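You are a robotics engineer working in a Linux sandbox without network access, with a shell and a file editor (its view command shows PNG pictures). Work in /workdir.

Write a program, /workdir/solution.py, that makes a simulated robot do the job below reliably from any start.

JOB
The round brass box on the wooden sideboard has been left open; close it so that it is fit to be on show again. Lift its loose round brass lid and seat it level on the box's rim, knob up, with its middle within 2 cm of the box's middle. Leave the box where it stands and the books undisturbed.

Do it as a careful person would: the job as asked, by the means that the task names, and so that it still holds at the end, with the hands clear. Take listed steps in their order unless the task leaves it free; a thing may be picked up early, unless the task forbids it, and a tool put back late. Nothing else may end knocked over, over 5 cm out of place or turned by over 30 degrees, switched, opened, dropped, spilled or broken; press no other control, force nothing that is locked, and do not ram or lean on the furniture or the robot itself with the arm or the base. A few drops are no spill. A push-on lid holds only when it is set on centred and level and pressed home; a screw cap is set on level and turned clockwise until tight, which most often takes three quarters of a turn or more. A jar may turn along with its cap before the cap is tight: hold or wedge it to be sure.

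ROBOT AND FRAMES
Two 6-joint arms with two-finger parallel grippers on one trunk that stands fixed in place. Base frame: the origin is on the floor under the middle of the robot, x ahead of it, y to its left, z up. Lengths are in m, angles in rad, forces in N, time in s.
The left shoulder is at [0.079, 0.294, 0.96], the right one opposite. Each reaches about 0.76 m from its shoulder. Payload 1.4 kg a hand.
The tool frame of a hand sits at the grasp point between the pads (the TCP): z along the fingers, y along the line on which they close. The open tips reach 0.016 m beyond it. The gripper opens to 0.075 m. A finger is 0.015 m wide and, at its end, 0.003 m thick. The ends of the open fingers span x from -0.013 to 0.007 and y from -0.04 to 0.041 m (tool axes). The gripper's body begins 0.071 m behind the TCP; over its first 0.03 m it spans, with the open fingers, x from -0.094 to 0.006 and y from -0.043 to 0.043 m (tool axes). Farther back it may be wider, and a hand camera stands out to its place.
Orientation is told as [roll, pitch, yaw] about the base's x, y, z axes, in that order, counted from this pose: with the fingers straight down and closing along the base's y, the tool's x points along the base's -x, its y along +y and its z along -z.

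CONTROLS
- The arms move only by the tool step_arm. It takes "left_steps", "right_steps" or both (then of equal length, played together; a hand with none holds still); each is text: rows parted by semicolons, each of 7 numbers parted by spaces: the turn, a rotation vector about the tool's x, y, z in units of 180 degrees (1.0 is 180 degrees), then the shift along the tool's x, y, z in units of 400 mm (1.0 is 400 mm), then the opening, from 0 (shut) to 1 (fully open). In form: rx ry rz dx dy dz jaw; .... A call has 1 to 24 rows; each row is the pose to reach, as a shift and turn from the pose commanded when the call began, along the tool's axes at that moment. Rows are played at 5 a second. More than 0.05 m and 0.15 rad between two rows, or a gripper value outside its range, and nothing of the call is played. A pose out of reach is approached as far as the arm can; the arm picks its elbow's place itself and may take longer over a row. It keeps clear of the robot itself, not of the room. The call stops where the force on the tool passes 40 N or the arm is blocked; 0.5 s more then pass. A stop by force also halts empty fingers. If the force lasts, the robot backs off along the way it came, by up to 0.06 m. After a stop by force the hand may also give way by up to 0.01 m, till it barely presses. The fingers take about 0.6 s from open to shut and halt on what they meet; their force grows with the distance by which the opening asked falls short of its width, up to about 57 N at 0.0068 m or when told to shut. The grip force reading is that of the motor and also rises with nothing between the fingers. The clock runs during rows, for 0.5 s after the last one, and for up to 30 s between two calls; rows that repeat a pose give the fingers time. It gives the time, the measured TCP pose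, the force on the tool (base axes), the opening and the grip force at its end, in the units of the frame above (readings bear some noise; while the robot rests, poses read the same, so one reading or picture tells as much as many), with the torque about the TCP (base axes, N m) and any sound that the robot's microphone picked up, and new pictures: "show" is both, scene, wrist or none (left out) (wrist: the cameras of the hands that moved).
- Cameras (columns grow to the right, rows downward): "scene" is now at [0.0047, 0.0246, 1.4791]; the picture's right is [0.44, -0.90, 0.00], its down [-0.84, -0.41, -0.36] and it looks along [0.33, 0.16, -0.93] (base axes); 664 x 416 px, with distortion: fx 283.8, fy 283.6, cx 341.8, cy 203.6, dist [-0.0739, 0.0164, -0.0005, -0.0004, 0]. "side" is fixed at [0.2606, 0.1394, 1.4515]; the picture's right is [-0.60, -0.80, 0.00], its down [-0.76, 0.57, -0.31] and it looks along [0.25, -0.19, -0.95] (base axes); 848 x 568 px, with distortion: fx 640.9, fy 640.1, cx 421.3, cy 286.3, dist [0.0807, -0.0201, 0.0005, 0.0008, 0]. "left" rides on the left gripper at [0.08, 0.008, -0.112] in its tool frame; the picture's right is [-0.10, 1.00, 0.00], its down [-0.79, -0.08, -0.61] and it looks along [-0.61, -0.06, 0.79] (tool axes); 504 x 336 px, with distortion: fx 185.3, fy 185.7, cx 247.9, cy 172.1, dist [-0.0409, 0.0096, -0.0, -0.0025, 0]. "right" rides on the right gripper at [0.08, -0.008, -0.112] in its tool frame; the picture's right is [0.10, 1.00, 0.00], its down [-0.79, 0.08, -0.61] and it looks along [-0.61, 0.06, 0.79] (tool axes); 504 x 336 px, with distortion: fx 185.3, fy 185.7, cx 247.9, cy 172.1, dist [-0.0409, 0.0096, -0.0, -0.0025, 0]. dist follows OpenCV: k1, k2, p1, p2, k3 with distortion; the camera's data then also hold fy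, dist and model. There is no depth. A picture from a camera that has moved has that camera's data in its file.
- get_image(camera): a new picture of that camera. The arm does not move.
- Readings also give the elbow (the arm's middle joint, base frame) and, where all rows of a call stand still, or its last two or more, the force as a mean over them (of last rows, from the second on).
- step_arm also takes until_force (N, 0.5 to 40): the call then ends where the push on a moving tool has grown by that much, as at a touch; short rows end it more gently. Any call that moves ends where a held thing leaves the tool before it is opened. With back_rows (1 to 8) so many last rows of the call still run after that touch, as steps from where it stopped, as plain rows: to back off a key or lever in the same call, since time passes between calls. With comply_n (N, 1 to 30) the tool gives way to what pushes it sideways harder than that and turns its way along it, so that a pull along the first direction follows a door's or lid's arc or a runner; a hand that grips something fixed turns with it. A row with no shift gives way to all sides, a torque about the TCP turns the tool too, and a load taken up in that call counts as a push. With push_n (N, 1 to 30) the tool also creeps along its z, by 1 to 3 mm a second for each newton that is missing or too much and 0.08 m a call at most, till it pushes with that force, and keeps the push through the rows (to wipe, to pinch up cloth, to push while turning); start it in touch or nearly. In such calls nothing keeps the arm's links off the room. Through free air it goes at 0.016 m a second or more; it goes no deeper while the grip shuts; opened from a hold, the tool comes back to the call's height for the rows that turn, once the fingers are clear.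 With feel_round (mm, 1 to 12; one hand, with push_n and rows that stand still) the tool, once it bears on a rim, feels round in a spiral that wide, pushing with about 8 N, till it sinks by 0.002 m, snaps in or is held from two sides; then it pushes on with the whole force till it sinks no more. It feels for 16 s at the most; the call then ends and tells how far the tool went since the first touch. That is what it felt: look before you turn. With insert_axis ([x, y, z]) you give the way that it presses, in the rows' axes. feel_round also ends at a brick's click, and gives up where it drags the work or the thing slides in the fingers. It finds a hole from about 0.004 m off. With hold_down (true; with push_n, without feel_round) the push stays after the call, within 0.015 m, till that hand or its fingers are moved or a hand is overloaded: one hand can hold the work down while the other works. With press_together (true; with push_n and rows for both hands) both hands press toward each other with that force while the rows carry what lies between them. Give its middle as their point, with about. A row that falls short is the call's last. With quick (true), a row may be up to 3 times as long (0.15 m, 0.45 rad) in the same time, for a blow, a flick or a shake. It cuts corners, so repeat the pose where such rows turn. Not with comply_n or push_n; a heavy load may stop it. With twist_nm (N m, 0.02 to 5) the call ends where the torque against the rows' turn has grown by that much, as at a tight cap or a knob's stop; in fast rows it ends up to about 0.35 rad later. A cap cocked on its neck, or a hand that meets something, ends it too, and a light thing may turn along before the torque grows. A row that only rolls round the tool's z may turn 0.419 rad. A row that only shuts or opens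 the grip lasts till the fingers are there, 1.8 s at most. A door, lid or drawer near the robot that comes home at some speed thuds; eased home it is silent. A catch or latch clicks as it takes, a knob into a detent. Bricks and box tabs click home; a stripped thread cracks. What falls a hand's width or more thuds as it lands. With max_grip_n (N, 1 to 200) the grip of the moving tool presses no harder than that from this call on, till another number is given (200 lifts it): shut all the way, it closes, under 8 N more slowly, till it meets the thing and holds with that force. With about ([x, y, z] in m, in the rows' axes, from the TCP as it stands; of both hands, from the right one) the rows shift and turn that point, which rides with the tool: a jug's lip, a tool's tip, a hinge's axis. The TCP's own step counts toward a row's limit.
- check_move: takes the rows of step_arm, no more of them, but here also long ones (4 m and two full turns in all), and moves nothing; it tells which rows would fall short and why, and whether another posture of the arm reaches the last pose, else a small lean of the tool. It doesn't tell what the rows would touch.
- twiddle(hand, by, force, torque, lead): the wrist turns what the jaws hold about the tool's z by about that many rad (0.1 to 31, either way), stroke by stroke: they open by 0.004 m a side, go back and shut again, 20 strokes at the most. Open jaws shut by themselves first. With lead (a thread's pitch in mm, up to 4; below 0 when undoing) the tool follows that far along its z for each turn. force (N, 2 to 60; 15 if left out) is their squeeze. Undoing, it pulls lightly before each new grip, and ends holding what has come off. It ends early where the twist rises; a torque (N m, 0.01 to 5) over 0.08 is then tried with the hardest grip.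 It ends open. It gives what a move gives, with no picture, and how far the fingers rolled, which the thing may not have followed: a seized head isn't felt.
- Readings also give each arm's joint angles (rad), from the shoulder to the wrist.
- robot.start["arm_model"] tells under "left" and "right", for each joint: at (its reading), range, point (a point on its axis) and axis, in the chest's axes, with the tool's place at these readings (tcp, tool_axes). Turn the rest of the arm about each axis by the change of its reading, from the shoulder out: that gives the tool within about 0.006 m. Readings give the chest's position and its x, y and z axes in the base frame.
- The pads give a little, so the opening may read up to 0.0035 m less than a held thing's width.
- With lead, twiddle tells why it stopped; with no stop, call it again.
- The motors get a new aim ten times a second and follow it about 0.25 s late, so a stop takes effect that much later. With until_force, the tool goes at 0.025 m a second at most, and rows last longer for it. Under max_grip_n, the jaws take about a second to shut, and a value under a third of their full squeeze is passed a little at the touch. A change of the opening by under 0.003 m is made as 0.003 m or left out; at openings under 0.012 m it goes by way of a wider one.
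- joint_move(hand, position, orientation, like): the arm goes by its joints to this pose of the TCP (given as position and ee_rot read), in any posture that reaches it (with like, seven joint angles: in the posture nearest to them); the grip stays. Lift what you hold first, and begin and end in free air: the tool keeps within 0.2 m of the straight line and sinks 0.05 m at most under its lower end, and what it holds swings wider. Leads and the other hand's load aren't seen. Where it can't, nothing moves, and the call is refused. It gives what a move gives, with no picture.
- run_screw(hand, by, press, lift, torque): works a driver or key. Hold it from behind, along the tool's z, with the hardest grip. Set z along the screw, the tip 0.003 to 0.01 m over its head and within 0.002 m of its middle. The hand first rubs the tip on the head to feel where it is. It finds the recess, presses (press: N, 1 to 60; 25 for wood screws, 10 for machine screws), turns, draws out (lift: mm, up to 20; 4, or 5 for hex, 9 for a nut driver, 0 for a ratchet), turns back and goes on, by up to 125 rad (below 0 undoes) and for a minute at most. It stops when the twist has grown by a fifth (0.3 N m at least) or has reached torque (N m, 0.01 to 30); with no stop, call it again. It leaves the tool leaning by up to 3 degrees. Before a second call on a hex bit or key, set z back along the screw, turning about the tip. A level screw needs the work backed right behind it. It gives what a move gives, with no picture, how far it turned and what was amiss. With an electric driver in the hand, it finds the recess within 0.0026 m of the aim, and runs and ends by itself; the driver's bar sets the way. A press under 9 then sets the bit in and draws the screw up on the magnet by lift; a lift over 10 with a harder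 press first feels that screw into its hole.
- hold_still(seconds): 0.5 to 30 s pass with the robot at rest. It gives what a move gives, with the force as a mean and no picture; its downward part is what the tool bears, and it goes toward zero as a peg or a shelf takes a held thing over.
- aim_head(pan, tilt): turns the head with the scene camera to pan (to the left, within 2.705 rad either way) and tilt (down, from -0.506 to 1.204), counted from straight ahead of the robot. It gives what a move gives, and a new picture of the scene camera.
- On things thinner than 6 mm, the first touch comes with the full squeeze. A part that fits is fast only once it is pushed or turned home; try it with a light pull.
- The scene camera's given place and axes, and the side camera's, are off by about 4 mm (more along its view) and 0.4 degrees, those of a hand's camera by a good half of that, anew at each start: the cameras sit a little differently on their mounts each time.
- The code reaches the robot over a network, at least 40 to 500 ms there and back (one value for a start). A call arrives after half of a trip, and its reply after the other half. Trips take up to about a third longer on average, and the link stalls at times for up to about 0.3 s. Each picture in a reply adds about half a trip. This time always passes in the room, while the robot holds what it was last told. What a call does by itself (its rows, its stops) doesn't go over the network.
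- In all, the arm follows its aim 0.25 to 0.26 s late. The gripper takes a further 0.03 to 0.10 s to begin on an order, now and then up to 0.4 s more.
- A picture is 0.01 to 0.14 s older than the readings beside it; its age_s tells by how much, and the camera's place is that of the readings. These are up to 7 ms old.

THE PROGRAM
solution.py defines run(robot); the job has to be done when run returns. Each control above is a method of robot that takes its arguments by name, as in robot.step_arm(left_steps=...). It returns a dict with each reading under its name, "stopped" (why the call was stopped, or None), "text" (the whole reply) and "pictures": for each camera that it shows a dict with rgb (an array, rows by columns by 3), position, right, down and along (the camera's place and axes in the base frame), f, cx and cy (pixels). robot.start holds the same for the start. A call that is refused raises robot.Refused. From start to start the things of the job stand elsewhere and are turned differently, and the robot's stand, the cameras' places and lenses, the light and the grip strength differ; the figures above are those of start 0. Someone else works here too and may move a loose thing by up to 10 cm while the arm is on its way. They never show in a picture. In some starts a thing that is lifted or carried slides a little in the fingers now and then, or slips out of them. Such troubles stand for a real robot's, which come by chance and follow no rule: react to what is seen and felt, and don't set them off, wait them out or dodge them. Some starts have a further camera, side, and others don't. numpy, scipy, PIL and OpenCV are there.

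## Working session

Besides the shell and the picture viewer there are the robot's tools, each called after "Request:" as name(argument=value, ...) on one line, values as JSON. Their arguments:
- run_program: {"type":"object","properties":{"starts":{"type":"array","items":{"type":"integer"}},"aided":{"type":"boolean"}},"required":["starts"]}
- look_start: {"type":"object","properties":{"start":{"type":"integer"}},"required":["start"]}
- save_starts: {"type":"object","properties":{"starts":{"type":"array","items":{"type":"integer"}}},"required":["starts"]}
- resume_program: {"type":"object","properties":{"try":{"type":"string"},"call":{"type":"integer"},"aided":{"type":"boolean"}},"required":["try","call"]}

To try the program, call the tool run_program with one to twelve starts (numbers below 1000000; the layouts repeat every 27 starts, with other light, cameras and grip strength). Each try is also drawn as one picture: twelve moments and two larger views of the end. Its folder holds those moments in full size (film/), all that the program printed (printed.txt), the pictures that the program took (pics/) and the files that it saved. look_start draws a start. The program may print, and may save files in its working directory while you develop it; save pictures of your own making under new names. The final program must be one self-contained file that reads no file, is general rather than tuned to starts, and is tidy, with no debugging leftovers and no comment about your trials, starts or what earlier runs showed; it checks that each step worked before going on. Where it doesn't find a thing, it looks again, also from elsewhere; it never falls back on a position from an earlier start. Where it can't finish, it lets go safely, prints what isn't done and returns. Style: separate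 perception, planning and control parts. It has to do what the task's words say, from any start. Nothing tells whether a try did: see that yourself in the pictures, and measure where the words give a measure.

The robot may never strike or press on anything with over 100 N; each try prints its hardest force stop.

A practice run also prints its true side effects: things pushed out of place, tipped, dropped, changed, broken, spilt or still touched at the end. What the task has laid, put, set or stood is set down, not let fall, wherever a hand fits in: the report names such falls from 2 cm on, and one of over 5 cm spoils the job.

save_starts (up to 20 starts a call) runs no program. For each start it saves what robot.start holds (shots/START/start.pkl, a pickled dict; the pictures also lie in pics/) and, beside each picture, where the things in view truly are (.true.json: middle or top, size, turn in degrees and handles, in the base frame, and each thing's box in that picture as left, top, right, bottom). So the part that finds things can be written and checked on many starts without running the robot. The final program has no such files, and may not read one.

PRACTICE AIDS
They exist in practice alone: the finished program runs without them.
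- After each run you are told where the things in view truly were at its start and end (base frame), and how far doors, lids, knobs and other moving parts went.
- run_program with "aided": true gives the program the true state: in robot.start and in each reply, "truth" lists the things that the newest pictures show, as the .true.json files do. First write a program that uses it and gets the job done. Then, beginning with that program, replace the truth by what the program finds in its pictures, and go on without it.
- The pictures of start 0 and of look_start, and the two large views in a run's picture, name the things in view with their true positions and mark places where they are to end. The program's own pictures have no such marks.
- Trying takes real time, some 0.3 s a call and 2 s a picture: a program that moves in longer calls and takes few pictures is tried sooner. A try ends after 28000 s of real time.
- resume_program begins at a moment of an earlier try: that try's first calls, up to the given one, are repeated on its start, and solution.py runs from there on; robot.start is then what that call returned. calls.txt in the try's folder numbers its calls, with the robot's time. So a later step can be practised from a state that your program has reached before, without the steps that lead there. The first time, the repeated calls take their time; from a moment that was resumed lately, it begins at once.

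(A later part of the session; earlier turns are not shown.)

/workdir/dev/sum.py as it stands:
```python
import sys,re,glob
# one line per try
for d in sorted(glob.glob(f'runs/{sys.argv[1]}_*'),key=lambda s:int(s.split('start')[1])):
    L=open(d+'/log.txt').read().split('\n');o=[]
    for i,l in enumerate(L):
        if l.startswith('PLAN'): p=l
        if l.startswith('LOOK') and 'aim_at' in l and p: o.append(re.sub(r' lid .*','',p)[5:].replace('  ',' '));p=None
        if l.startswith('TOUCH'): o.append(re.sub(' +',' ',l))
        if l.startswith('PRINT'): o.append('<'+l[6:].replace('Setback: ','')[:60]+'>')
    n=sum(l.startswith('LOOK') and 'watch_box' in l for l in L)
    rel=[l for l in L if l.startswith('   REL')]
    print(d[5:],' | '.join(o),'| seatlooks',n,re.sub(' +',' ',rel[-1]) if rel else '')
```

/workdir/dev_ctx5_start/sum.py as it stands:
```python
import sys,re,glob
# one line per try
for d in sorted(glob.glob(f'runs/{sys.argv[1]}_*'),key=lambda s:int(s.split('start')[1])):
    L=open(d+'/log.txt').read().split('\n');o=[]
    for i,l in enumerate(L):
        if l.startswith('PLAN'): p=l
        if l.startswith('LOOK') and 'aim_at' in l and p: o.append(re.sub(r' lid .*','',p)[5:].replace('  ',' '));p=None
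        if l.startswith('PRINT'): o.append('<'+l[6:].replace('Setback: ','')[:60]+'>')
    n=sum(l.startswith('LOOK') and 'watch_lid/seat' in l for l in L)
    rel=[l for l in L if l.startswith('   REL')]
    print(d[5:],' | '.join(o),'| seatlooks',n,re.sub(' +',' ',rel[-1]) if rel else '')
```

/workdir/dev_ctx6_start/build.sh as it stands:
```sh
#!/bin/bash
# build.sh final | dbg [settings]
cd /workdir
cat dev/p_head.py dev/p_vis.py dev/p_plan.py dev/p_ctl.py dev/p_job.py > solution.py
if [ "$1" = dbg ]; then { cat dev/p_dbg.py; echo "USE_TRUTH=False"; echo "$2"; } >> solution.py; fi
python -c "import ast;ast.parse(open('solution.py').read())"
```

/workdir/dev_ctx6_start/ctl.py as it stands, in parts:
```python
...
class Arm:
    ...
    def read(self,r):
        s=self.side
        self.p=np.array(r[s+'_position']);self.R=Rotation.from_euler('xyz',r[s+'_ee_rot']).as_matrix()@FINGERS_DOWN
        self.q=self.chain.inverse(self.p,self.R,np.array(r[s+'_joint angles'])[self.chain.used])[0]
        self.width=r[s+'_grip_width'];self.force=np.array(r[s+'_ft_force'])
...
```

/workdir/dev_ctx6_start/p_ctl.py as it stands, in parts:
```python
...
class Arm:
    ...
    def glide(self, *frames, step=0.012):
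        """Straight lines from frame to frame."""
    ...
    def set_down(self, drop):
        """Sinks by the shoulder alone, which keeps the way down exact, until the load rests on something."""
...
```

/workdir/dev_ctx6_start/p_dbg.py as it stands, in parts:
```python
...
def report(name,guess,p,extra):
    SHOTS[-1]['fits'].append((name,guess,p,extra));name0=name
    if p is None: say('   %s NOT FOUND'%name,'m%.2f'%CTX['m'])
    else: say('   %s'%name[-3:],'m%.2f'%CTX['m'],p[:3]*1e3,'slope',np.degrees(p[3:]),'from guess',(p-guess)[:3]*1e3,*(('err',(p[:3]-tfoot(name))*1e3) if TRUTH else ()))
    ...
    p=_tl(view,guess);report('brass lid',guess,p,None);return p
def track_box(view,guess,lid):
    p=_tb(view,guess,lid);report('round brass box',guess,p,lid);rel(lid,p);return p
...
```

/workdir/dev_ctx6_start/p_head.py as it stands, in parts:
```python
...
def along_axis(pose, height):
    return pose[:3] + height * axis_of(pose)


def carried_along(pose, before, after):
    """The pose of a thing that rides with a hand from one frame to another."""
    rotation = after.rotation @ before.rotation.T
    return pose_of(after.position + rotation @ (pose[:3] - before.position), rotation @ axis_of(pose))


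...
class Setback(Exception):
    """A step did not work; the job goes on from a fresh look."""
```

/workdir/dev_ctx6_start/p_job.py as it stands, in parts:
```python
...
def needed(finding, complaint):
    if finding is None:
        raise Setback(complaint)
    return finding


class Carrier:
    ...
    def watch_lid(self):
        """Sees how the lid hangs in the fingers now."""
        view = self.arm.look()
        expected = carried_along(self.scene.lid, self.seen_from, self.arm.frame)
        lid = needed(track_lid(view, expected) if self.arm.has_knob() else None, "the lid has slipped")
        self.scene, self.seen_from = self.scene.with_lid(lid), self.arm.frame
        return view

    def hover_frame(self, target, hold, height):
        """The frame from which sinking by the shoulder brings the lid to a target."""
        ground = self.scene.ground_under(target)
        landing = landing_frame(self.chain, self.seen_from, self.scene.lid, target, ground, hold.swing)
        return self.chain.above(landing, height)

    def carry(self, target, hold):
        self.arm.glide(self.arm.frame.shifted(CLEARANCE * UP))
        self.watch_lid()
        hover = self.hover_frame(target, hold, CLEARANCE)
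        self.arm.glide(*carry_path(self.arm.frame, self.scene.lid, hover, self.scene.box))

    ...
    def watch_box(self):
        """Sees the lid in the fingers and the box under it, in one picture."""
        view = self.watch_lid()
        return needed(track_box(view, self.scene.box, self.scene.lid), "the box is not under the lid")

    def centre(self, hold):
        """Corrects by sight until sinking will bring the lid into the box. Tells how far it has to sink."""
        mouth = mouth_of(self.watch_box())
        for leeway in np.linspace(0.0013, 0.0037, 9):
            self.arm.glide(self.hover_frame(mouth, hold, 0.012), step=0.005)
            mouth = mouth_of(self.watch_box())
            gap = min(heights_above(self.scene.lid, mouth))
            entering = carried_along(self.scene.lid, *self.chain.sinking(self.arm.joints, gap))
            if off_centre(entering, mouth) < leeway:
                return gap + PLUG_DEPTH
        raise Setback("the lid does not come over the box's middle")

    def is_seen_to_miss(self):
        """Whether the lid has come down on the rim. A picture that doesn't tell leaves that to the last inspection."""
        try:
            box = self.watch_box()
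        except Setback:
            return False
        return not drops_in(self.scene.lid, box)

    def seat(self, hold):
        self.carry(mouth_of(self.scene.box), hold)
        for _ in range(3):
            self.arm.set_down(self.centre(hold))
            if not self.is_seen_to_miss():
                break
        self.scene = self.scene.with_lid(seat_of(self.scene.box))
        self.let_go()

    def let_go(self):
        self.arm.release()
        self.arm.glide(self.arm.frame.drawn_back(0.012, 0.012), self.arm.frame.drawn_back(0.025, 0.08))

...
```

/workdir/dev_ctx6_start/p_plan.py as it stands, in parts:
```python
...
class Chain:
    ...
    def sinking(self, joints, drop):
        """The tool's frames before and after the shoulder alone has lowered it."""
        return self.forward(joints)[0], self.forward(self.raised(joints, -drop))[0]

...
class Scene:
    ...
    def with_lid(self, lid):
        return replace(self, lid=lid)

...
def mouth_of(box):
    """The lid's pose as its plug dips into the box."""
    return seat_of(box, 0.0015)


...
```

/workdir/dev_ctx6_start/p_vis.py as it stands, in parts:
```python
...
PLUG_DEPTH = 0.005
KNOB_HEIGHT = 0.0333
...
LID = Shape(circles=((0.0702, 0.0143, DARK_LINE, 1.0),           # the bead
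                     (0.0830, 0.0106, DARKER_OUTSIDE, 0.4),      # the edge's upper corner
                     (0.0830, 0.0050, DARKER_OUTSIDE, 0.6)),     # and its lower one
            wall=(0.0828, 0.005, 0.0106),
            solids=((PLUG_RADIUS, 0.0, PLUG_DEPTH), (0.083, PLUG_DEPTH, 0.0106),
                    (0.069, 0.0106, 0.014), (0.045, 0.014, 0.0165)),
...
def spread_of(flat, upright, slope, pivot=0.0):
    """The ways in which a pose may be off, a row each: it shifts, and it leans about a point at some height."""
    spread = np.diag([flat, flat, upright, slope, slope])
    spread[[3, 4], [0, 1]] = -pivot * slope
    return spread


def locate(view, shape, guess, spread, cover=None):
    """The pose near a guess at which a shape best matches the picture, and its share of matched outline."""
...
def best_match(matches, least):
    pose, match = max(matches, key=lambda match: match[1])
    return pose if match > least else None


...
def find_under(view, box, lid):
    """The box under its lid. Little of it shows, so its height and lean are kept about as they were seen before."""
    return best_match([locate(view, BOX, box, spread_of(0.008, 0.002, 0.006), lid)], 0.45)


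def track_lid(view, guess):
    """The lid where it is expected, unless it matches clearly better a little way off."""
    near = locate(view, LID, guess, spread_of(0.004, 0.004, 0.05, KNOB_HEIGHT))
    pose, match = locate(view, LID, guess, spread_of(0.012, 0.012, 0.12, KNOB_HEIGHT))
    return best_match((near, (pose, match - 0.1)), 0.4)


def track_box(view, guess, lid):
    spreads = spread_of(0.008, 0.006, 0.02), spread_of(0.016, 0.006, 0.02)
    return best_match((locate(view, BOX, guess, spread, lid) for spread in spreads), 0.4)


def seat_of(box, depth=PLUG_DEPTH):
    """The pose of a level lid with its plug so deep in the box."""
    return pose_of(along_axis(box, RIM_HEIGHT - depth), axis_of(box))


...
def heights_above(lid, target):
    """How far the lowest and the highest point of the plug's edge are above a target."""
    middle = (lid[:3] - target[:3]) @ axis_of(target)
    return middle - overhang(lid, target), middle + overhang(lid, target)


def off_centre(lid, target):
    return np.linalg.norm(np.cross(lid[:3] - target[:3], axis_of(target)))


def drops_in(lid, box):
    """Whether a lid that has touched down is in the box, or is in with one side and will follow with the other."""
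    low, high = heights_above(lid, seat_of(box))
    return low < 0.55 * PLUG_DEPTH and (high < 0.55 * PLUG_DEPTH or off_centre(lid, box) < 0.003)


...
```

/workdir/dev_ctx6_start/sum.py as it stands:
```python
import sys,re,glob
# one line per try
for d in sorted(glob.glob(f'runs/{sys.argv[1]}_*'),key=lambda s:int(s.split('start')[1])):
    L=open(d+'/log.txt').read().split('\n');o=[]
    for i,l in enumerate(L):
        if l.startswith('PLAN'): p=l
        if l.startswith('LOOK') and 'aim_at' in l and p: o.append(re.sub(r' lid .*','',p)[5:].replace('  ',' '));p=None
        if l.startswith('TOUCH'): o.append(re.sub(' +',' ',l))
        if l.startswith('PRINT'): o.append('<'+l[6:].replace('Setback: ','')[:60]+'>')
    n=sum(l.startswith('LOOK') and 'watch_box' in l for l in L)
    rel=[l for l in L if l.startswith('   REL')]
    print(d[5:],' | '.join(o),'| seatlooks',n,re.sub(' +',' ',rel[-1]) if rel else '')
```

View /workdir/m.png

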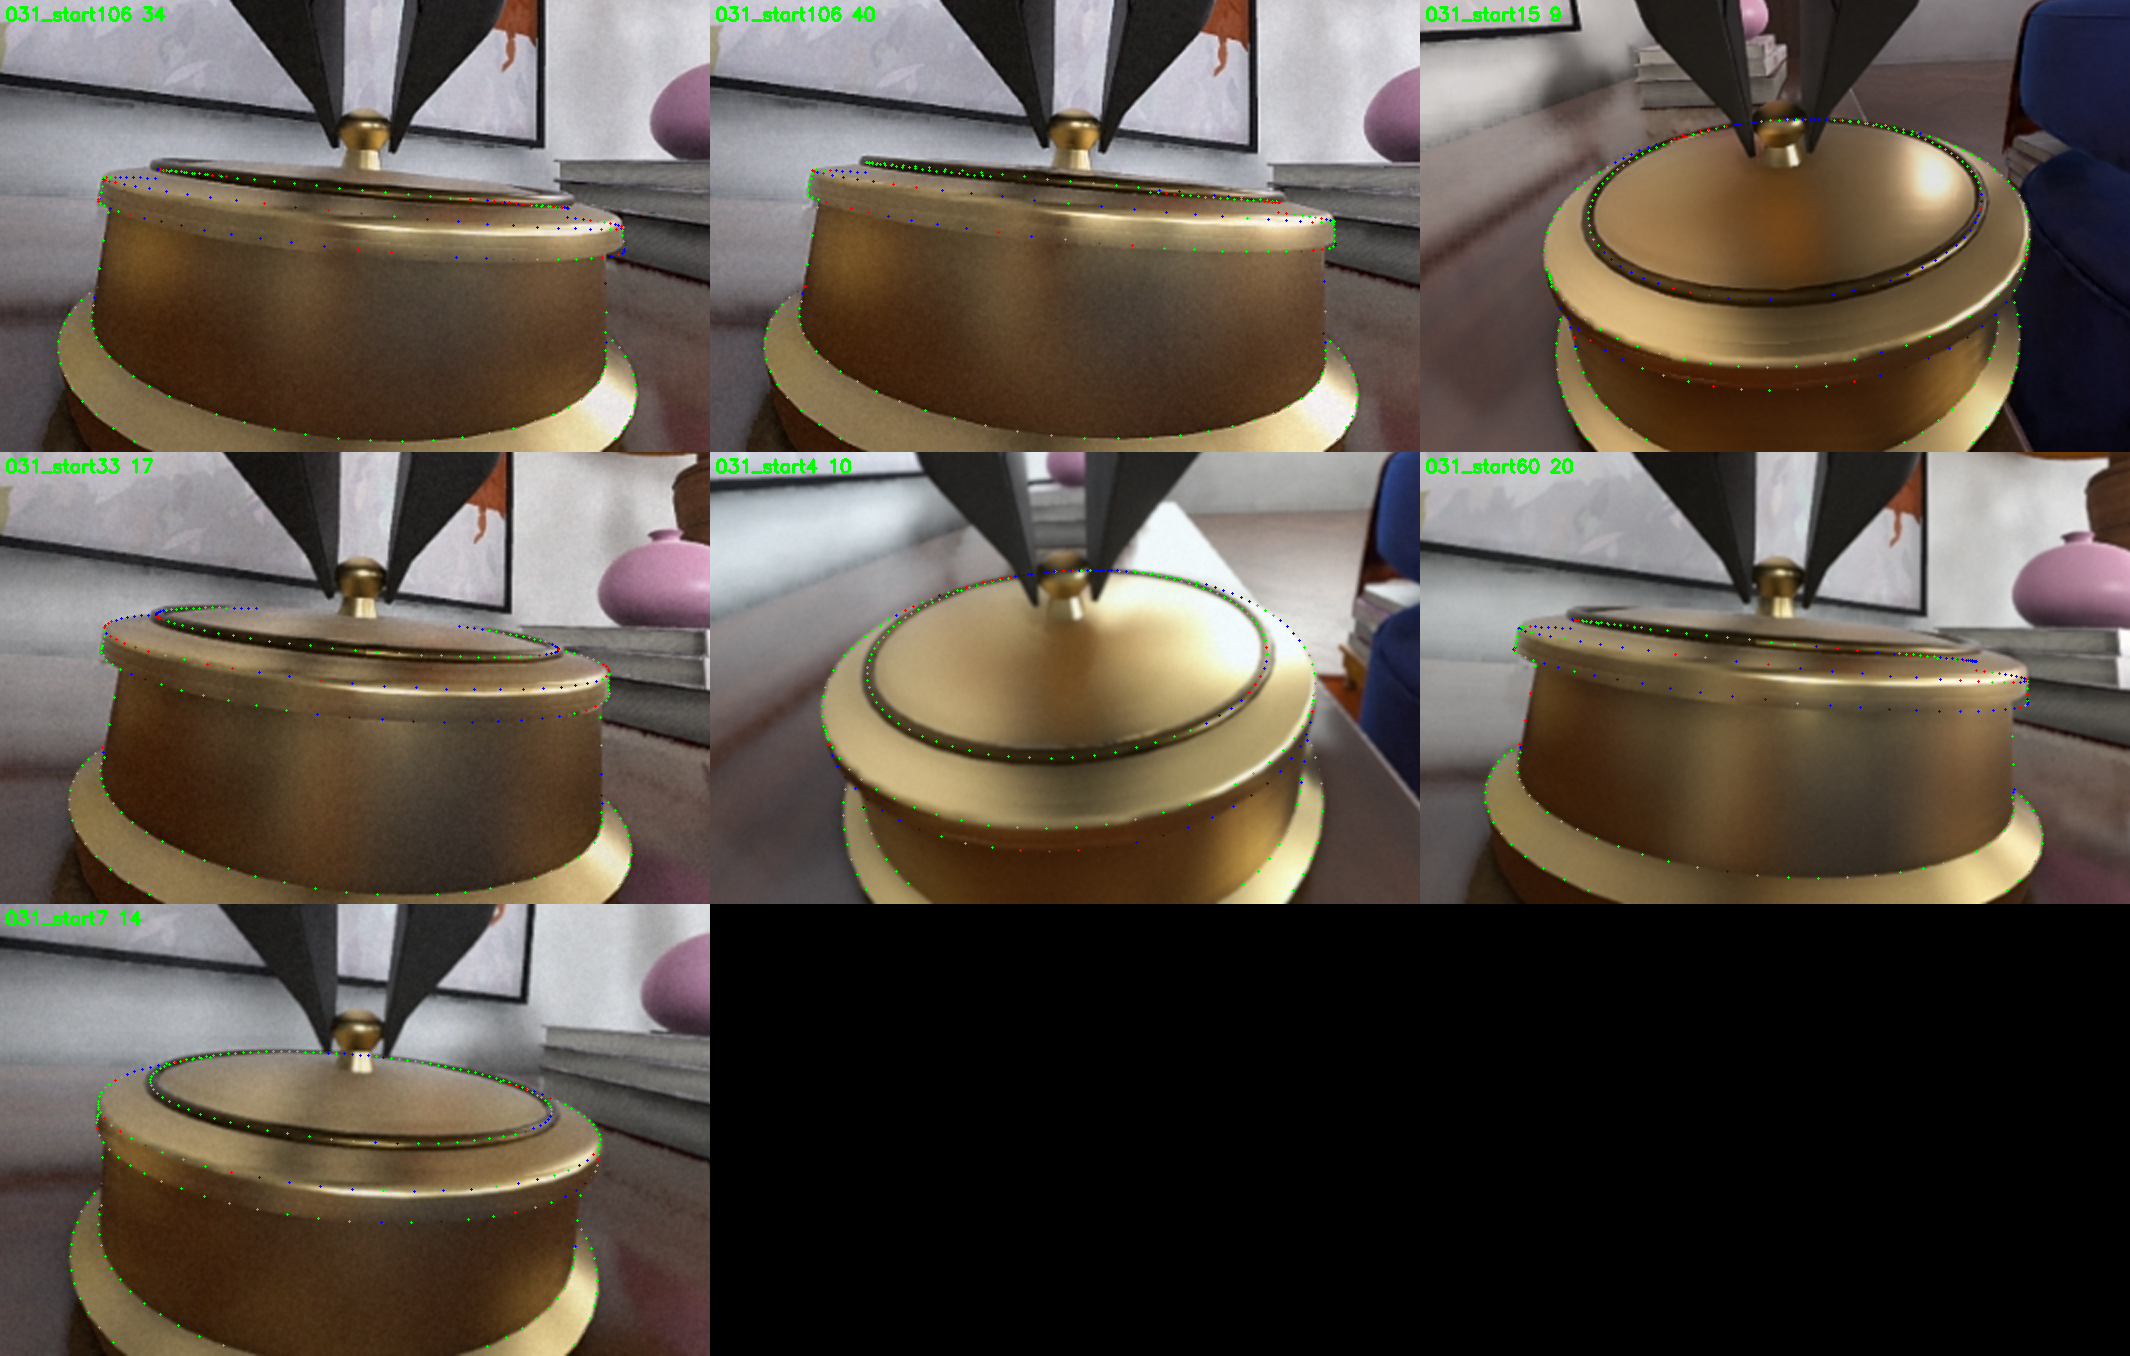

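```bash
cd /workdir; python - <<'EOF'
import re
def sub(f,a,b):
    s=open(f).read(); assert s.count(a)==1,(f,a,s.count(a)); open(f,'w').write(s.replace(a,b))
sub('dev/p_vis.py','''def track_box(view, guess, lid):''','''def track_held(view, guess):
    """The lid in the fingers. It may pivot there, but its knob cannot slide far without leaving them."""
    pose = best_match([locate(view, LID, guess, spread_of(0.004, 0.004, 0.08, KNOB_HEIGHT))], 0.4)
    if pose is None or np.linalg.norm(along_axis(pose, KNOB_HEIGHT) - along_axis(guess, KNOB_HEIGHT)) > 0.012:
        return None
    return pose


def track_box(view, guess, lid):''')
sub('dev/p_job.py','needed(track_lid(view, expected) if','needed(track_held(view, expected) if')
s=open('dev/p_job.py').read()
a=s.index('    def centre(self, hold):');b=s.index('    def let_go(self):')
s=s[:a]+'''    def centre(self, hold):
        """Corrects by sight until sinking will bring the lid into the box. Tells where it sees the box from there."""
        box = self.watch_box()
        for leeway in np.linspace(0.0013, 0.0037, 9):
            self.arm.glide(self.hover_frame(mouth_of(box), hold, 0.012), step=0.005)
            box = self.watch_box()
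            gap = min(heights_above(self.scene.lid, mouth_of(box)))
            entering = carried_along(self.scene.lid, *self.chain.sinking(self.arm.joints, gap))
            if off_centre(entering, box) < leeway:
                return box
        raise Setback("the lid does not come over the box's middle")

    def is_seen_to_miss(self, box):
        """Whether the lid has come down on the rim. A picture that doesn't tell leaves that to the last inspection."""
        try:
            view = self.watch_lid()
        except Setback:
            return False
        box = find_under(view, box, self.scene.lid)
        return box is not None and not drops_in(self.scene.lid, box)

    def seat(self, hold):
        self.carry(mouth_of(self.scene.box), hold)
        for _ in range(3):
            box = self.centre(hold)
            self.arm.set_down(min(heights_above(self.scene.lid, mouth_of(box))) + PLUG_DEPTH)
            if not self.is_seen_to_miss(box):
                break
        self.scene = self.scene.with_lid(seat_of(self.scene.box))
        self.let_go()

'''+s[b:]
open('dev/p_job.py','w').write(s)
sub('dev/p_dbg.py','def track_box(view,guess,lid):','''_th=track_held
def track_held(view,guess):
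    p=_th(view,guess);report('brass lid',guess,p,None);return p
def track_box(view,guess,lid):''')
EOF
dev/build.sh dbg "MOST_ROUNDS=6"
```

```text
(no output)
```

Request:
run_program(starts=[27,28,56,30,32,35,36,37], aided=true)

```text
start 27: the program ran to its end; ended at 92 s after 40 calls; force stops 0; side effects: none; picture: runs/032_start27/film.png
truly, at the start (base frame, m): brass lid middle [0.462, 0.09, 0.58], turned 147.0 degrees; round brass box middle [0.622, -0.093, 0.582], turned 154.0 degrees; Paper book middle [0.282, 0.348, 0.626], turned -48.0 degrees; Ferns book middle [0.278, 0.373, 0.651], turned -43.0 degrees; Quiet Rooms book middle [0.317, 0.341, 0.601], turned -39.0 degrees; Stone book middle [0.331, 0.341, 0.574], turned -45.0 degrees; far top sideboard drawer middle [0.401, 0.249, 0.426], slid to 0.0 (shut 0.0, open 0.3)
truly, at the end (base frame, m): brass lid middle [0.621, -0.094, 0.62], turned 123.0 degrees; round brass box middle [0.622, -0.093, 0.582], turned 154.0 degrees; Ferns book middle [0.278, 0.373, 0.651], turned -43.0 degrees; Paper book middle [0.282, 0.348, 0.626], turned -48.0 degrees; Quiet Rooms book middle [0.317, 0.341, 0.601], turned -39.0 degrees; Stone book middle [0.331, 0.341, 0.574], turned -45.0 degrees
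truly, parts that move: far top sideboard drawer slides from 0 (shut) to 300 (open) mm: 0 at the start, 0 to 0 on the way, 0 at the end; near top sideboard drawer slides from 0 (shut) to 300 (open) mm: 0 at the start, 0 to 0 on the way, 0 at the end; far middle sideboard drawer slides from 0 (shut) to 300 (open) mm: 0 at the start, 0 to 0 on the way, 0 at the end; near middle sideboard drawer slides from 0 (shut) to 300 (open) mm: 0 at the start, 0 to 0 on the way, 0 at the end
The box is closed.

start 28: the program ran to its end; ended at 87 s after 35 calls; force stops 0; side effects: none; picture: runs/032_start28/film.png
truly, at the start (base frame, m): brass lid middle [0.419, 0.264, 0.58], turned 131.0 degrees; round brass box middle [0.652, 0.124, 0.582], turned -84.0 degrees; Ferns book middle [0.187, 0.463, 0.651], turned -43.0 degrees; Quiet Rooms book middle [0.226, 0.431, 0.601], turned -39.0 degrees; Paper book middle [0.191, 0.438, 0.626], turned -48.0 degrees; Stone book middle [0.24, 0.431, 0.574], turned -45.0 degrees; far top sideboard drawer middle [0.366, 0.285, 0.426], slid to 0.0 (shut 0.0, open 0.3)
truly, at the end (base frame, m): brass lid middle [0.649, 0.124, 0.62], turned 90.0 degrees; round brass box middle [0.652, 0.124, 0.582], turned -84.0 degrees; Ferns book middle [0.187, 0.463, 0.651], turned -43.0 degrees; Paper book middle [0.191, 0.438, 0.626], turned -48.0 degrees; Quiet Rooms book middle [0.226, 0.431, 0.601], turned -39.0 degrees; Stone book middle [0.24, 0.431, 0.574], turned -45.0 degrees; far top sideboard drawer middle [0.366, 0.285, 0.426], slid to 0.0 (shut 0.0, open 0.3)
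truly, parts that move: far top sideboard drawer slides from 0 (shut) to 300 (open) mm: 0 at the start, 0 to 0 on the way, 0 at the end; near top sideboard drawer slides from 0 (shut) to 300 (open) mm: 0 at the start, 0 to 0 on the way, 0 at the end; far middle sideboard drawer slides from 0 (shut) to 300 (open) mm: 0 at the start, 0 to 0 on the way, 0 at the end; near middle sideboard drawer slides from 0 (shut) to 300 (open) mm: 0 at the start, 0 to 0 on the way, 0 at the end
The box is closed.

start 56: the program ran to its end; ended at 75 s after 35 calls; force stops 0; side effects: none; picture: runs/032_start56/film.png
truly, at the start (base frame, m): brass lid middle [0.47, 0.166, 0.58], turned 45.0 degrees; round brass box middle [0.694, -0.036, 0.582], turned 14.0 degrees; Quiet Rooms book middle [0.304, 0.353, 0.601], turned -39.0 degrees; Paper book middle [0.269, 0.361, 0.626], turned -48.0 degrees; Ferns book middle [0.265, 0.385, 0.651], turned -43.0 degrees; Stone book middle [0.318, 0.353, 0.574], turned -45.0 degrees; far top sideboard drawer middle [0.401, 0.249, 0.426], slid to 0.0 (shut 0.0, open 0.3)
truly, at the end (base frame, m): brass lid middle [0.695, -0.036, 0.62], turned -21.0 degrees; round brass box middle [0.694, -0.036, 0.582], turned 14.0 degrees; Ferns book middle [0.265, 0.385, 0.651], turned -43.0 degrees; Paper book middle [0.269, 0.361, 0.626], turned -48.0 degrees; Quiet Rooms book middle [0.304, 0.353, 0.601], turned -39.0 degrees; Stone book middle [0.318, 0.353, 0.574], turned -45.0 degrees
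truly, parts that move: far top sideboard drawer slides from 0 (shut) to 300 (open) mm: 0 at the start, 0 to 0 on the way, 0 at the end; near top sideboard drawer slides from 0 (shut) to 300 (open) mm: 0 at the start, 0 to 0 on the way, 0 at the end; far middle sideboard drawer slides from 0 (shut) to 300 (open) mm: 0 at the start, 0 to 0 on the way, 0 at the end; near middle sideboard drawer slides from 0 (shut) to 300 (open) mm: 0 at the start, 0 to 0 on the way, 0 at the end
The box is closed.

start 30: the program ran to its end; ended at 82 s after 40 calls; force stops 0; side effects: none; picture: runs/032_start30/film.png
truly, at the start (base frame, m): brass lid middle [0.505, 0.132, 0.58], turned 45.0 degrees; round brass box middle [0.643, 0.002, 0.582], turned -47.0 degrees; Ferns book middle [0.3, 0.351, 0.651], turned -43.0 degrees; Paper book middle [0.303, 0.326, 0.626], turned -48.0 degrees; Quiet Rooms book middle [0.339, 0.319, 0.601], turned -39.0 degrees; Stone book middle [0.353, 0.319, 0.574], turned -45.0 degrees
truly, at the end (base frame, m): brass lid middle [0.643, 0.002, 0.62], turned 28.0 degrees; round brass box middle [0.643, 0.002, 0.582], turned -47.0 degrees; Ferns book middle [0.3, 0.351, 0.651], turned -43.0 degrees; Paper book middle [0.303, 0.326, 0.626], turned -48.0 degrees; Quiet Rooms book middle [0.339, 0.319, 0.601], turned -39.0 degrees; Stone book middle [0.353, 0.319, 0.574], turned -45.0 degrees; short blue vase middle [0.143, 0.709, 0.707], turned 45.0 degrees
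truly, parts that move: near top sideboard drawer slides from 0 (shut) to 300 (open) mm: 0 at the start, 0 to 0 on the way, 0 at the end; far top sideboard drawer slides from 0 (shut) to 300 (open) mm: 0 at the start, 0 to 0 on the way, 0 at the end; far middle sideboard drawer slides from 0 (shut) to 300 (open) mm: 0 at the start, 0 to 0 on the way, 0 at the end; near middle sideboard drawer slides from 0 (shut) to 300 (open) mm: 0 at the start, 0 to 0 on the way, 0 at the end
The box is closed.

start 32: the program ran to its end; ended at 110 s after 52 calls; force stops 0; side effects: none; picture: runs/032_start32/film.png
truly, at the start (base frame, m): brass lid middle [0.591, 0.195, 0.58], turned 45.0 degrees; round brass box middle [0.651, -0.05, 0.582], turned -69.0 degrees; Ferns book middle [0.386, 0.414, 0.651], turned -43.0 degrees; Paper book middle [0.39, 0.39, 0.626], turned -48.0 degrees; Quiet Rooms book middle [0.425, 0.382, 0.601], turned -39.0 degrees; Stone book middle [0.439, 0.382, 0.574], turned -45.0 degrees; far top sideboard drawer middle [0.401, 0.249, 0.426], slid to 0.0 (shut 0.0, open 0.3)
truly, at the end (base frame, m): brass lid middle [0.65, -0.051, 0.62], turned 28.0 degrees; round brass box middle [0.651, -0.05, 0.582], turned -69.0 degrees; Ferns book middle [0.386, 0.414, 0.651], turned -43.0 degrees; Paper book middle [0.39, 0.39, 0.626], turned -48.0 degrees; Quiet Rooms book middle [0.425, 0.382, 0.601], turned -39.0 degrees; Stone book middle [0.439, 0.382, 0.574], turned -45.0 degrees
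truly, parts that move: far top sideboard drawer slides from 0 (shut) to 300 (open) mm: 0 at the start, 0 to 0 on the way, 0 at the end; near top sideboard drawer slides from 0 (shut) to 300 (open) mm: 0 at the start, 0 to 0 on the way, 0 at the end; far middle sideboard drawer slides from 0 (shut) to 300 (open) mm: 0 at the start, 0 to 0 on the way, 0 at the end; near middle sideboard drawer slides from 0 (shut) to 300 (open) mm: 0 at the start, 0 to 0 on the way, 0 at the end
Setback: the lid has moved.
The box is closed.

start 35: the program ran to its end; ended at 76 s after 35 calls; force stops 0; side effects: none; picture: runs/032_start35/film.png
truly, at the start (base frame, m): brass lid middle [0.523, 0.175, 0.58], turned -46.0 degrees; round brass box middle [0.682, 0.067, 0.582], turned -44.0 degrees; Ferns book middle [0.337, 0.506, 0.651], turned -43.0 degrees; Paper book middle [0.34, 0.482, 0.626], turned -48.0 degrees; Quiet Rooms book middle [0.375, 0.474, 0.601], turned -39.0 degrees; Stone book middle [0.39, 0.474, 0.574], turned -45.0 degrees; far top sideboard drawer middle [0.33, 0.32, 0.426], slid to 0.0 (shut 0.0, open 0.3)
truly, at the end (base frame, m): brass lid middle [0.681, 0.066, 0.62], turned -52.0 degrees; round brass box middle [0.682, 0.067, 0.582], turned -44.0 degrees; Ferns book middle [0.337, 0.506, 0.651], turned -43.0 degrees; Paper book middle [0.34, 0.482, 0.626], turned -48.0 degrees; Quiet Rooms book middle [0.375, 0.474, 0.601], turned -39.0 degrees; Stone book middle [0.39, 0.474, 0.574], turned -45.0 degrees; far top sideboard drawer middle [0.33, 0.32, 0.426], slid to 0.0 (shut 0.0, open 0.3)
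truly, parts that move: far top sideboard drawer slides from 0 (shut) to 300 (open) mm: 0 at the start, 0 to 0 on the way, 0 at the end; near top sideboard drawer slides from 0 (shut) to 300 (open) mm: 0 at the start, 0 to 0 on the way, 0 at the end; near middle sideboard drawer slides from 0 (shut) to 300 (open) mm: 0 at the start, 0 to 0 on the way, 0 at the end; far middle sideboard drawer slides from 0 (shut) to 300 (open) mm: 0 at the start, 0 to 0 on the way, 0 at the end
The box is closed.

start 36: the program ran to its end; ended at 231 s after 104 calls; force stops 0; side effects: none; picture: runs/032_start36/film.png
truly, at the start (base frame, m): brass lid middle [0.572, 0.148, 0.58], turned 45.0 degrees; round brass box middle [0.653, -0.114, 0.582], turned 123.0 degrees; Ferns book middle [0.337, 0.366, 0.651], turned -43.0 degrees; Paper book middle [0.341, 0.341, 0.626], turned -48.0 degrees; Quiet Rooms book middle [0.376, 0.334, 0.601], turned -39.0 degrees; Stone book middle [0.39, 0.334, 0.574], turned -45.0 degrees; far top sideboard drawer middle [0.401, 0.249, 0.426], slid to 0.0 (shut 0.0, open 0.3)
truly, at the end (base frame, m): brass lid middle [0.651, -0.115, 0.62], turned 22.0 degrees; round brass box middle [0.653, -0.114, 0.582], turned 123.0 degrees; Ferns book middle [0.337, 0.366, 0.651], turned -43.0 degrees; Paper book middle [0.341, 0.341, 0.626], turned -48.0 degrees; Quiet Rooms book middle [0.376, 0.334, 0.601], turned -39.0 degrees; Stone book middle [0.39, 0.334, 0.574], turned -45.0 degrees
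truly, parts that move: far top sideboard drawer slides from 0 (shut) to 300 (open) mm: 0 at the start, 0 to 0 on the way, 0 at the end; near top sideboard drawer slides from 0 (shut) to 300 (open) mm: 0 at the start, 0 to 0 on the way, 0 at the end; far middle sideboard drawer slides from 0 (shut) to 300 (open) mm: 0 at the start, 0 to 0 on the way, 0 at the end; near middle sideboard drawer slides from 0 (shut) to 300 (open) mm: 0 at the start, 0 to 0 on the way, 0 at the end
Setback: the lid has moved.
Setback: the fingers do not get to the knob.
The box is closed.

start 37: the program ran to its end; ended at 86 s after 37 calls; force stops 0; side effects: none; picture: runs/032_start37/film.png
truly, at the start (base frame, m): brass lid middle [0.518, 0.249, 0.58], turned 62.0 degrees; round brass box middle [0.693, 0.031, 0.582], turned -131.0 degrees; Ferns book middle [0.228, 0.422, 0.651], turned -43.0 degrees; Quiet Rooms book middle [0.267, 0.39, 0.601], turned -39.0 degrees; Paper book middle [0.232, 0.397, 0.626], turned -48.0 degrees; Stone book middle [0.282, 0.39, 0.574], turned -45.0 degrees
truly, at the end (base frame, m): brass lid middle [0.693, 0.031, 0.62], turned 25.0 degrees; round brass box middle [0.693, 0.031, 0.582], turned -131.0 degrees; Ferns book middle [0.228, 0.422, 0.651], turned -43.0 degrees; Paper book middle [0.232, 0.397, 0.626], turned -48.0 degrees; Quiet Rooms book middle [0.267, 0.39, 0.601], turned -39.0 degrees; Stone book middle [0.282, 0.39, 0.574], turned -45.0 degrees
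truly, parts that move: near top sideboard drawer slides from 0 (shut) to 300 (open) mm: 0 at the start, 0 to 0 on the way, 0 at the end; far top sideboard drawer slides from 0 (shut) to 300 (open) mm: 0 at the start, 0 to 0 on the way, 0 at the end; far middle sideboard drawer slides from 0 (shut) to 300 (open) mm: 0 at the start, 0 to 0 on the way, 0 at the end; near middle sideboard drawer slides from 0 (shut) to 300 (open) mm: 0 at the start, 0 to 0 on the way, 0 at the end
The box is closed.
```

```bash
cd /workdir; python dev/sum.py 032; python dev/lg.py 032_start36 m | cut -c1-200 | head -120
```

```text
032_start27 right take 30/0/0 leave 30/0/0  | TOUCH True [-2.6 -2. 0.2] | <The box is closed.> | seatlooks 3  REL [-0.2 0.2 -1.3] slant [0.4 0.1]
032_start28 left take 36/30/0 leave 36/0/0  | TOUCH True [-1.3 -0.7 1.6] | <The box is closed.> | seatlooks 2  REL [-1.3 -0.8 -1.1] slant [-0. 0.1]
032_start30 right take 44/0/0 leave 44/0/0  | TOUCH True [-1.6 -0.4 1.6] | <The box is closed.> | seatlooks 4  REL [0.6 0.2 0.1] slant [-0.1 -0.2]
032_start32 left take 30/20/0 leave 30/0/0 [498.4 96.8] | <the lid has moved.> | right take 52/0/2 leave 52/0/0  | TOUCH True [0.4 1. 0.5] | <The box is closed.> | seatlooks 3  REL [ 0.4 -1. -0.4] slant [-0.2 -0.1]
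032_start35 left take 50/0/0 leave 50/0/0  | TOUCH True [-0.5 0.1 0.8] | <The box is closed.> | seatlooks 2  REL [-1. -1.2 -0.9] slant [ 0.1 -0.1]
032_start36 left take 30/20/0 leave 30/0/0 [515.8 74.3] | <the lid has moved.> | left take 38/0/1 leave 38/10/0 [517.8 73. ] | right take 34/0/0 leave 34/0/0  | <the fingers do not get to the knob.> | right take 34/0/0 leave 34/0/0  | TOUCH True [-2.6 -2. 0.9] | <The box is closed.> | seatlooks 5  REL [-0.3 -0.6 -1.3] slant [0.1 0. ]
032_start37 left take 54/20/0 leave 54/0/0  | TOUCH True [-0.6 0.1 1.7] | <The box is closed.> | seatlooks 3  REL [ 1.7 -0.6 -1.9] slant [0.3 0.1]
032_start56 right take 58/40/0 leave 58/0/0  | TOUCH True [0.2 0.7 1.1] | <The box is closed.> | seatlooks 2  REL [ 1.2 -0.5 -1.2] slant [ 0.5 -0. ]
SURVEY lid [580.9 148.6 559.2] [0.6 0.1] box [662.9 -113.5 560.3] true lid [572 148 559.5] 0
PLAN left take 30/20/0 leave 30/0/0 [530.9 68.6] lid [580.9 148.6 559.2] box [662.9 -113.5 560.3]
    l t15 n31 [-3 -3.3 -0.1] dq [776 1067 -1171 -558 -7 -3] eq [3 -8 14 3 -9 -5] el 0.93 w 0.0749
    l t18 n3 [-0.4 0 -0.1] dq [-3 8 -14 -3 9 5] eq [-1 -4 11 -9 -2 3] el 0.92 w 0.0749
#0 inspect L38.2/0.92 T[572 148 559.5] t0 | box m0.83 s[1.1 -3.7] dg[-8.7 9.8 -13.2] e[1.3 10.4 -12.4]
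    l t24 n12 [-3.1 0.1 -1.1] dq [-331 -518 1036 -382 2 -3] eq [0 -2 9 -1 0 2] el 1.97 w 0.0749
#1 inspect L30.1/1.97 T[572 148 559.5] t0 | lid m0.90 s[2.9 -2.9] dg[-6.4 -4.1 -2.2] e[-6.2 6.3 -15.7]
PLAN left take 30/20/0 leave 30/0/0 [515.8 74.3] lid [565.8 154.3 543.8] box [654.3 -103.6 547.1]
    l t31 n8 [1.3 0.5 -0.2] dq [71 406 -603 295 226 341] eq [0 7 -15 11 4 -1] el 1.35 w 0.0529
#2 aim_at_knob/take L27.3/1.35 T[631 96 559.5] t0 | brass lid NOT FOUND m0.06
PRINT Setback: the lid has moved.
    l t33 n2 [1 -1.2 0.8] dq [0 -121 33 88 -1 -2] eq [2 3 -10 9 -1 -1] el 1.37 w 0.0529
SURVEY lid [640.5 97.4 559 ] [0.4 -0.1] box [663 -113.4 560.3] true lid [631 96 559.5] 0
PLAN left take 38/0/0 leave 38/10/0 [521.8 77.2] lid [631.8 107.2 545.8] box [654.3 -103.6 547.1]
    l t48 n31 [-0.8 0.2 -2 ] dq [769 1032 -1042 -649 -9 -9] eq [-1 4 -3 3 -4 -3] el 1.04 w 0.0529
    l t50 n3 [-0.8 -0.6 -2 ] dq [1 -4 3 -3 4 3] eq [1 4 -3 3 0 3] el 1.04 w 0.0529
#3 inspect L37.7/1.04 T[631 96 559.5] t0 | box m0.83 s[1.2 -3.8] dg[-3 -3.6 -0.6] e[-1.7 6.8 -13 ]
    l t56 n10 [-2.2 1.4 -3 ] dq [-265 -362 804 -447 0 -3] eq [0 5 2 1 7 -3] el 1.84 w 0.0529
#4 inspect L37.6/1.84 T[631 96 559.5] t0 | lid m0.83 s[2.6 -3.5] dg[-0.9 -0.6 -3 ] e[-3.2 7 -17.3]
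PLAN left take 38/0/1 leave 38/10/0 [517.8 73 ] lid [627.8 103 542.2] box [651.3 -107.2 546.5]
    l t62 n7 [-3 0.6 -0.7] dq [18 430 -765 390 35 -10] eq [1 -3 6 8 5 -1] el 1.08 w 0.0529
#5 aim_at_knob/take L33.8/1.08 T[631 96 559.5] t0 | lid m0.92 s[2.3 -3.2] dg[3.5 -1.9 6.6]
    l t66 n5 [-0.8 0.3 -0.2] dq [-1 132 -108 -42 -8 2] eq [1 -1 3 1 4 -2] el 0.98 w 0.0529
#6 aim_at_knob/take L34.7/0.98 T[631 96 559.5] t0 | lid m0.88 s[2.3 -3.2] dg[2 -1.4 0.4]
    l t70 n5 [1.7 0.8 1.2] dq [-1 238 -367 127 -4 0] eq [-1 6 -17 8 3 2] el 0.59 w 0.0529
#7 aim_at_knob/take L35.0/0.59 T[631 96 559.5] t0 | lid m0.75 s[2.2 -3.2] dg[5.4 -1.4 0 ]
    l t73 n1 [1.6 0.2 0.6] dq [0 37 -75 38 -4 -2] eq [0 0 0 -8 4 2] el 0.52 w 0.0529
#8 aim_at_knob/take L35.5/0.52 T[631 96 559.5] t0 | lid m0.74 s[2.1 -3.2] dg[1.3 -0.3 -0.2]
    l t78 n2 [2 -0.2 1 ] dq [1 -107 134 -26 -1 0] eq [-1 -3 7 -15 -4 -2] el 0.66 w 0.0202
#9 watch_lid/carry/put_aside L36.9/0.66 T[636 94 582.5] t1 | lid m0.78 s[1.3 -2.7] dg[-1.4 1.3 -1.3]
    l t85 n19 [-1.8 -0.4 -0.9] dq [155 -316 817 -504 125 167] eq [1 1 -5 16 1 3] el 1.47 w 0.0198
#10 watch_lid/put_aside L37.5/1.47 T[528 62 573.5] t2 | lid m0.75 s[0.8 -2.4] dg[0.3 -0.2 0.1]
    l t89 n7 [7.2 -0.1 7.5] dq [0 40 0 0 0 0] eq [0 -13 -2 -7 1 0] el 1.47 w 0.0198
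    l t91 n2 [10 0.1 11.9] dq [0 23 2 7 -1 0] eq [1 -23 0 -7 5 -4] el 1.47 w 0.0198
    l t97 n9 [1.9 0.5 0.9] dq [9 -350 241 110 6 8] eq [-2 0 0 -9 -3 1] el 1.71 w 0.0529
    l t99 n1 [1.8 -1 1.6] dq [0 -51 12 38 0 -1] eq [2 0 -8 7 0 3] el 1.72 w 0.0529
SURVEY lid [529.9 66.4 558.8] [0.4 -0 ] box [663 -113.4 560.3] true lid [521 66 559.5] 0
PLAN right take 38/0/0 leave 38/0/0 lid [529.9 66.4 558.8] box [663 -113.4 560.3]
    r t111 n23 [-1.5 2 -1.3] dq [476 705 -400 -972 -3 3] eq [2 2 -1 7 -5 5] el 1.68 w 0.0749
    r t114 n3 [1.1 -1.6 0.1] dq [-2 -2 1 -7 5 -5] eq [-2 2 -1 -5 2 -3] el 1.68 w 0.0749
#11 inspect L38.3/1.68 T[521 66 559.5] t0 | box m0.82 s[-2.3 -1.4] dg[-3.8 6.4 5.3] e[6.2 7 6.1]
    r t119 n10 [-1.2 0.3 -1.6] dq [377 -98 183 -75 -2 3] eq [0 2 4 -4 0 3] el 1.87 w 0.0749
#12 inspect L37.6/1.87 T[521 66 559.5] t0 | lid m0.89 s[-1.5 -2.3] dg[-4 11 2.9] e[1.1 17.8 7.5]
PLAN right take 34/0/0 leave 34/0/0 lid [522.1 83.8 567 ] box [659.2 -107 565.6]
    r t125 n7 [-0.8 0.6 -1.4] dq [12 392 -648 272 -15 1] eq [1 2 2 -1 1 5] el 1.22 w 0.0529
#13 aim_at_knob/take L36.6/1.22 T[521 66 559.5] t0 | lid m0.97 s[-1.7 -2.7] dg[-0.9 -2.1 -4.2]
    r t128 n7 [0.7 -1.1 1.3] dq [-4 129 -46 -93 -5 -4] eq [-2 -3 2 -2 0 0] el 1.18 w 0.0529
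#14 aim_at_knob/take L37.1/1.18 T[521 66 559.5] t0 | lid m0.85 s[-1.7 -2.6] dg[-0.4 -2.9 0.5]
    r t132 n5 [3.5 -0.4 4.2] dq [0 168 -212 49 2 1] eq [-1 -8 6 -14 -1 -1] el 0.97 w 0.0529
#15 aim_at_knob/take L37.8/0.97 T[521 66 559.5] t0 | lid m0.69 s[-1.8 -2.6] dg[-0.7 -1.7 -0.6]
    r t134 n1 [5.5 0.1 4.3] dq [0 1 14 -2 2 0] eq [0 1 -16 1 0 2] el 0.97 w 0.0529
#16 aim_at_knob/take L37.8/0.97 T[521 66 559.5] t0 | lid m0.69 s[-1.8 -2.6] dg[0.1 0.3 -0.6]
    r t137 n1 [4.8 0.9 4.6] dq [1 4 8 4 1 -2] eq [0 -4 -6 -6 -3 2] el 0.97 w 0.0529
#17 aim_at_knob/take L37.9/0.97 T[521 66 559.5] t0 | lid m0.68 s[-1.8 -2.6] dg[-0.4 0.2 -0 ]
    r t140 n1 [4.1 0.5 4.1] dq [0 3 8 5 3 -2] eq [0 -5 -1 -10 -3 2] el 0.98 w 0.0529
#18 aim_at_knob/take L38.0/0.98 T[521 66 559.5] t0 | lid m0.70 s[-1.8 -2.6] dg[-0.6 0.3 -0.1]
PRINT Setback: the fingers do not get to the knob.
    r t143 n5 [-7 -0.7 -6.4] dq [0 -359 201 157 1 -1] eq [-1 3 9 14 -1 -3] el 1.19 w 0.0529
SURVEY lid [529.7 66.3 558.8] [0.4 -0.1] box [663 -113.4 560.3] true lid [521 66 559.5] 0
PLAN right take 34/0/0 leave 34/0/0 lid [526 72.7 564.1] box [659.2 -107 565.6]
    r t155 n23 [-1.9 0.6 -3.4] dq [485 683 -389 -972 -5 9] eq [-1 7 0 3 -4 7] el 1.69 w 0.0529
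    r t157 n3 [3.5 -0.2 0.8] dq [1 -7 0 -3 4 -7] eq [0 5 -7 -7 3 2] el 1.69 w 0.0529
#19 inspect L38.6/1.69 T[521 66 559.5] t0 | box m0.80 s[-2.5 -1.4] dg[0.2 2.9 1.2] e[6.4 9.8 7.3]
    r t163 n10 [-1.2 1 -1.1] dq [366 -82 175 -80 -3 -2] eq [3 2 -2 7 3 2] el 1.86 w 0.0529
#20 inspect L37.5/1.86 T[521 66 559.5] t0 | lid m0.90 s[-1.5 -2.3] dg[-3.9 8.4 1.7] e[1.2 17.9 7.5]
PLAN right take 34/0/0 leave 34/0/0 lid [522.2 83.9 567 ] box [659.4 -104.2 566.8]
    r t169 n7 [0.4 0.4 -2.1] dq [6 393 -639 261 -19 2] eq [1 8 -10 4 2 1] el 1.21 w 0.0529
#21 aim_at_knob/take L36.5/1.21 T[521 66 559.5] t0 | lid m0.98 s[-1.6 -2.6] dg[-1.9 -1.9 -3.7]
    r t172 n6 [-1.1 -1.4 -0.5] dq [-3 120 -32 -96 -4 0] eq [-1 1 -5 12 4 2] el 1.17 w 0.0529
#22 aim_at_knob/take L36.5/1.17 T[521 66 559.5] t0 | lid m0.83 s[-1.7 -2.7] dg[0.2 -3.1 -0.3]
    r t176 n5 [1.3 -0.3 4.8] dq [-2 167 -207 32 -4 -1] eq [0 -12 4 6 2 1] el 0.97 w 0.0529
#23 aim_at_knob/take L36.9/0.97 T[521 66 559.5] t0 | lid m0.68 s[-1.7 -2.7] dg[-0.5 -1.7 -0.3]
    r t178 n1 [3.4 1.4 2 ] dq [-2 0 0 19 0 0] eq [2 0 -3 -10 -2 0] el 0.97 w 0.0529
    r t180 n1 [3.4 0 1.6] dq [-1 0 0 17 0 0] eq [0 0 0 -15 0 0] el 0.97 w 0.0529
    r t182 n1 [1.3 0.8 1 ] dq [-1 0 0 18 0 0] eq [1 2 -9 6 -1 0] el 0.96 w 0.0529
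    r t186 n2 [-5.4 0 -3.2] dq [-1 -74 59 12 -2 -1] eq [-1 -3 14 6 -4 -4] el 1.03 w 0.0202
#24 watch_lid/carry/seat L35.0/1.03 T[516 62 576.5] t1 | lid m0.71 s[-1 -2.1] dg[-0.2 -0.8 -0.6]
    r t194 n26 [-0.9 -1.5 -1.3] dq [-367 82 -388 257 12 3] eq [-1 3 -3 4 4 0] el 0.64 w 0.0198
#25 watch_lid/watch_box/centre L37.5/0.64 T[10 8 28] t2 | lid m0.66 s[-4 -3.1] dg[-0.1 1.3 -1.1] | box m0.63 s[-2.5 -1.3] dg[1.3 -5 -3.7] REL [9.8 8.4 26.7] slant [-1.5 -1.7]
    r t197 n3 [-0.3 -0.2 1.2] dq [-1 25 -12 3 18 -8] eq [-1 -9 14 -6 -4 -2] el 0.64 w 0.0198
#26 watch_lid/watch_box/centre L36.8/0.64 T[7 3 18] t1 | lid m0.70 s[-3.6 -1.9] dg[-0.1 0.2 -0.2] | box m0.68 s[-2.6 -1.3] dg[0.8 -5.3 -3.8] REL [7.1 2.8 17 ] slant [-1.1 -0.5]
    r t200 n1 [-1.4 1.2 -3.2] dq [1 1 4 -5 5 2] eq [1 3 5 -6 -3 0] el 0.65 w 0.0198
#27 watch_lid/watch_box/centre L36.6/0.65 T[5 2 14] t1 | lid m0.72 s[-3.4 -1.7] dg[-0.3 -0.1 0.1] | box m0.75 s[-2.7 -1.5] dg[0.1 -4.3 -3.4] REL [5.5 2 12.3] slant [-0.7 -0.2]
    r t202 n1 [-1.8 -0.2 -4.1] dq [0 -16 22 -14 2 0] eq [0 5 6 -7 0 1] el 0.68 w 0.0198
#28 watch_lid/watch_box/centre L36.8/0.68 T[4 1 11] t1 | lid m0.73 s[-3.7 -1.8] dg[0.3 -0.3 -0.2] | box m0.74 s[-2.9 -1.5] dg[0.7 -4.2 -1.8] REL [4.6 1.5 9.6] slant [-0.9 -0.3]
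    r t205 n2 [-2.8 -0.1 -0.8] dq [0 -9 -5 10 -1 0] eq [0 -3 5 10 -1 0] el 0.68 w 0.0198
#29 watch_lid/watch_box/centre L36.4/0.68 T[3 1 17] t1 | lid m0.72 s[-3.3 -1.7] dg[0.4 0.2 0.4] | box m0.72 s[-2.7 -1.5] dg[0.8 -4.3 -2 ] REL [3.8 1.2 15.5] slant [-0.6 -0.2]
    r t209 n6 [1.3 0.4 -1 ] dq [0 26 0 0 0 0] eq [1 4 0 -11 2 2] el 0.68 w 0.0198
    r t211 n2 [4 0.1 2.1] dq [-1 5 0 11 -2 -2] eq [0 2 -7 -11 0 2] el 0.67 w 0.0198
    r t213 n2 [6.7 -1 7 ] dq [0 6 7 11 0 -2] eq [-2 -10 3 -20 -2 -3] el 0.68 w 0.0198
    r t216 n2 [10 -0.3 11.2] dq [2 18 -3 20 2 3] eq [0 -9 -14 -11 2 0] el 0.67 w 0.0198
#30 watch_lid/is_seen_to_miss/seat L35.4/0.67 T[-2 -1 0] t0 | lid m0.62 s[-2.5 -1.4] dg[-0.3 -0.2 -0.1] | box m1.00 s[-2.8 -1.5] dg[-2.5 -0.4 -1.6] REL [-0.5 -0.6 -2.3] slant [0.2 0.1]
TOUCH True [-2.6 -2 0.9]
    r t223 n9 [-1.1 0.4 -0.5] dq [0 -356 321 36 0 0] eq [0 -5 13 -9 -2 0] el 1.00 w 0.0529
    r t226 n6 [2.2 -0.9 1.2] dq [5 -286 684 -440 -7 3] eq [-2 2 -9 3 0 2] el 1.68 w 0.0529
#31 inspect L38.2/1.68 T[-2 -1 0] t0 | lid m0.78 s[-2.3 -1.3] dg[-0.3 0.6 -1 ] e[6.3 10.4 6.2] | box m0.95 s[-2.5 -1.4] dg[-0 1.1 0.3] e[6.3 11 7.6] REL [-0.3 -0.6 -1.3] slant [0.1 0 ]
    r t230 n1 [0.3 -0.3 -0 ] dq [1 0 -2 1 2 0] eq [-1 0 2 -4 -2 1] el 1.68 w 0.0529
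PRINT The box is closed.
```

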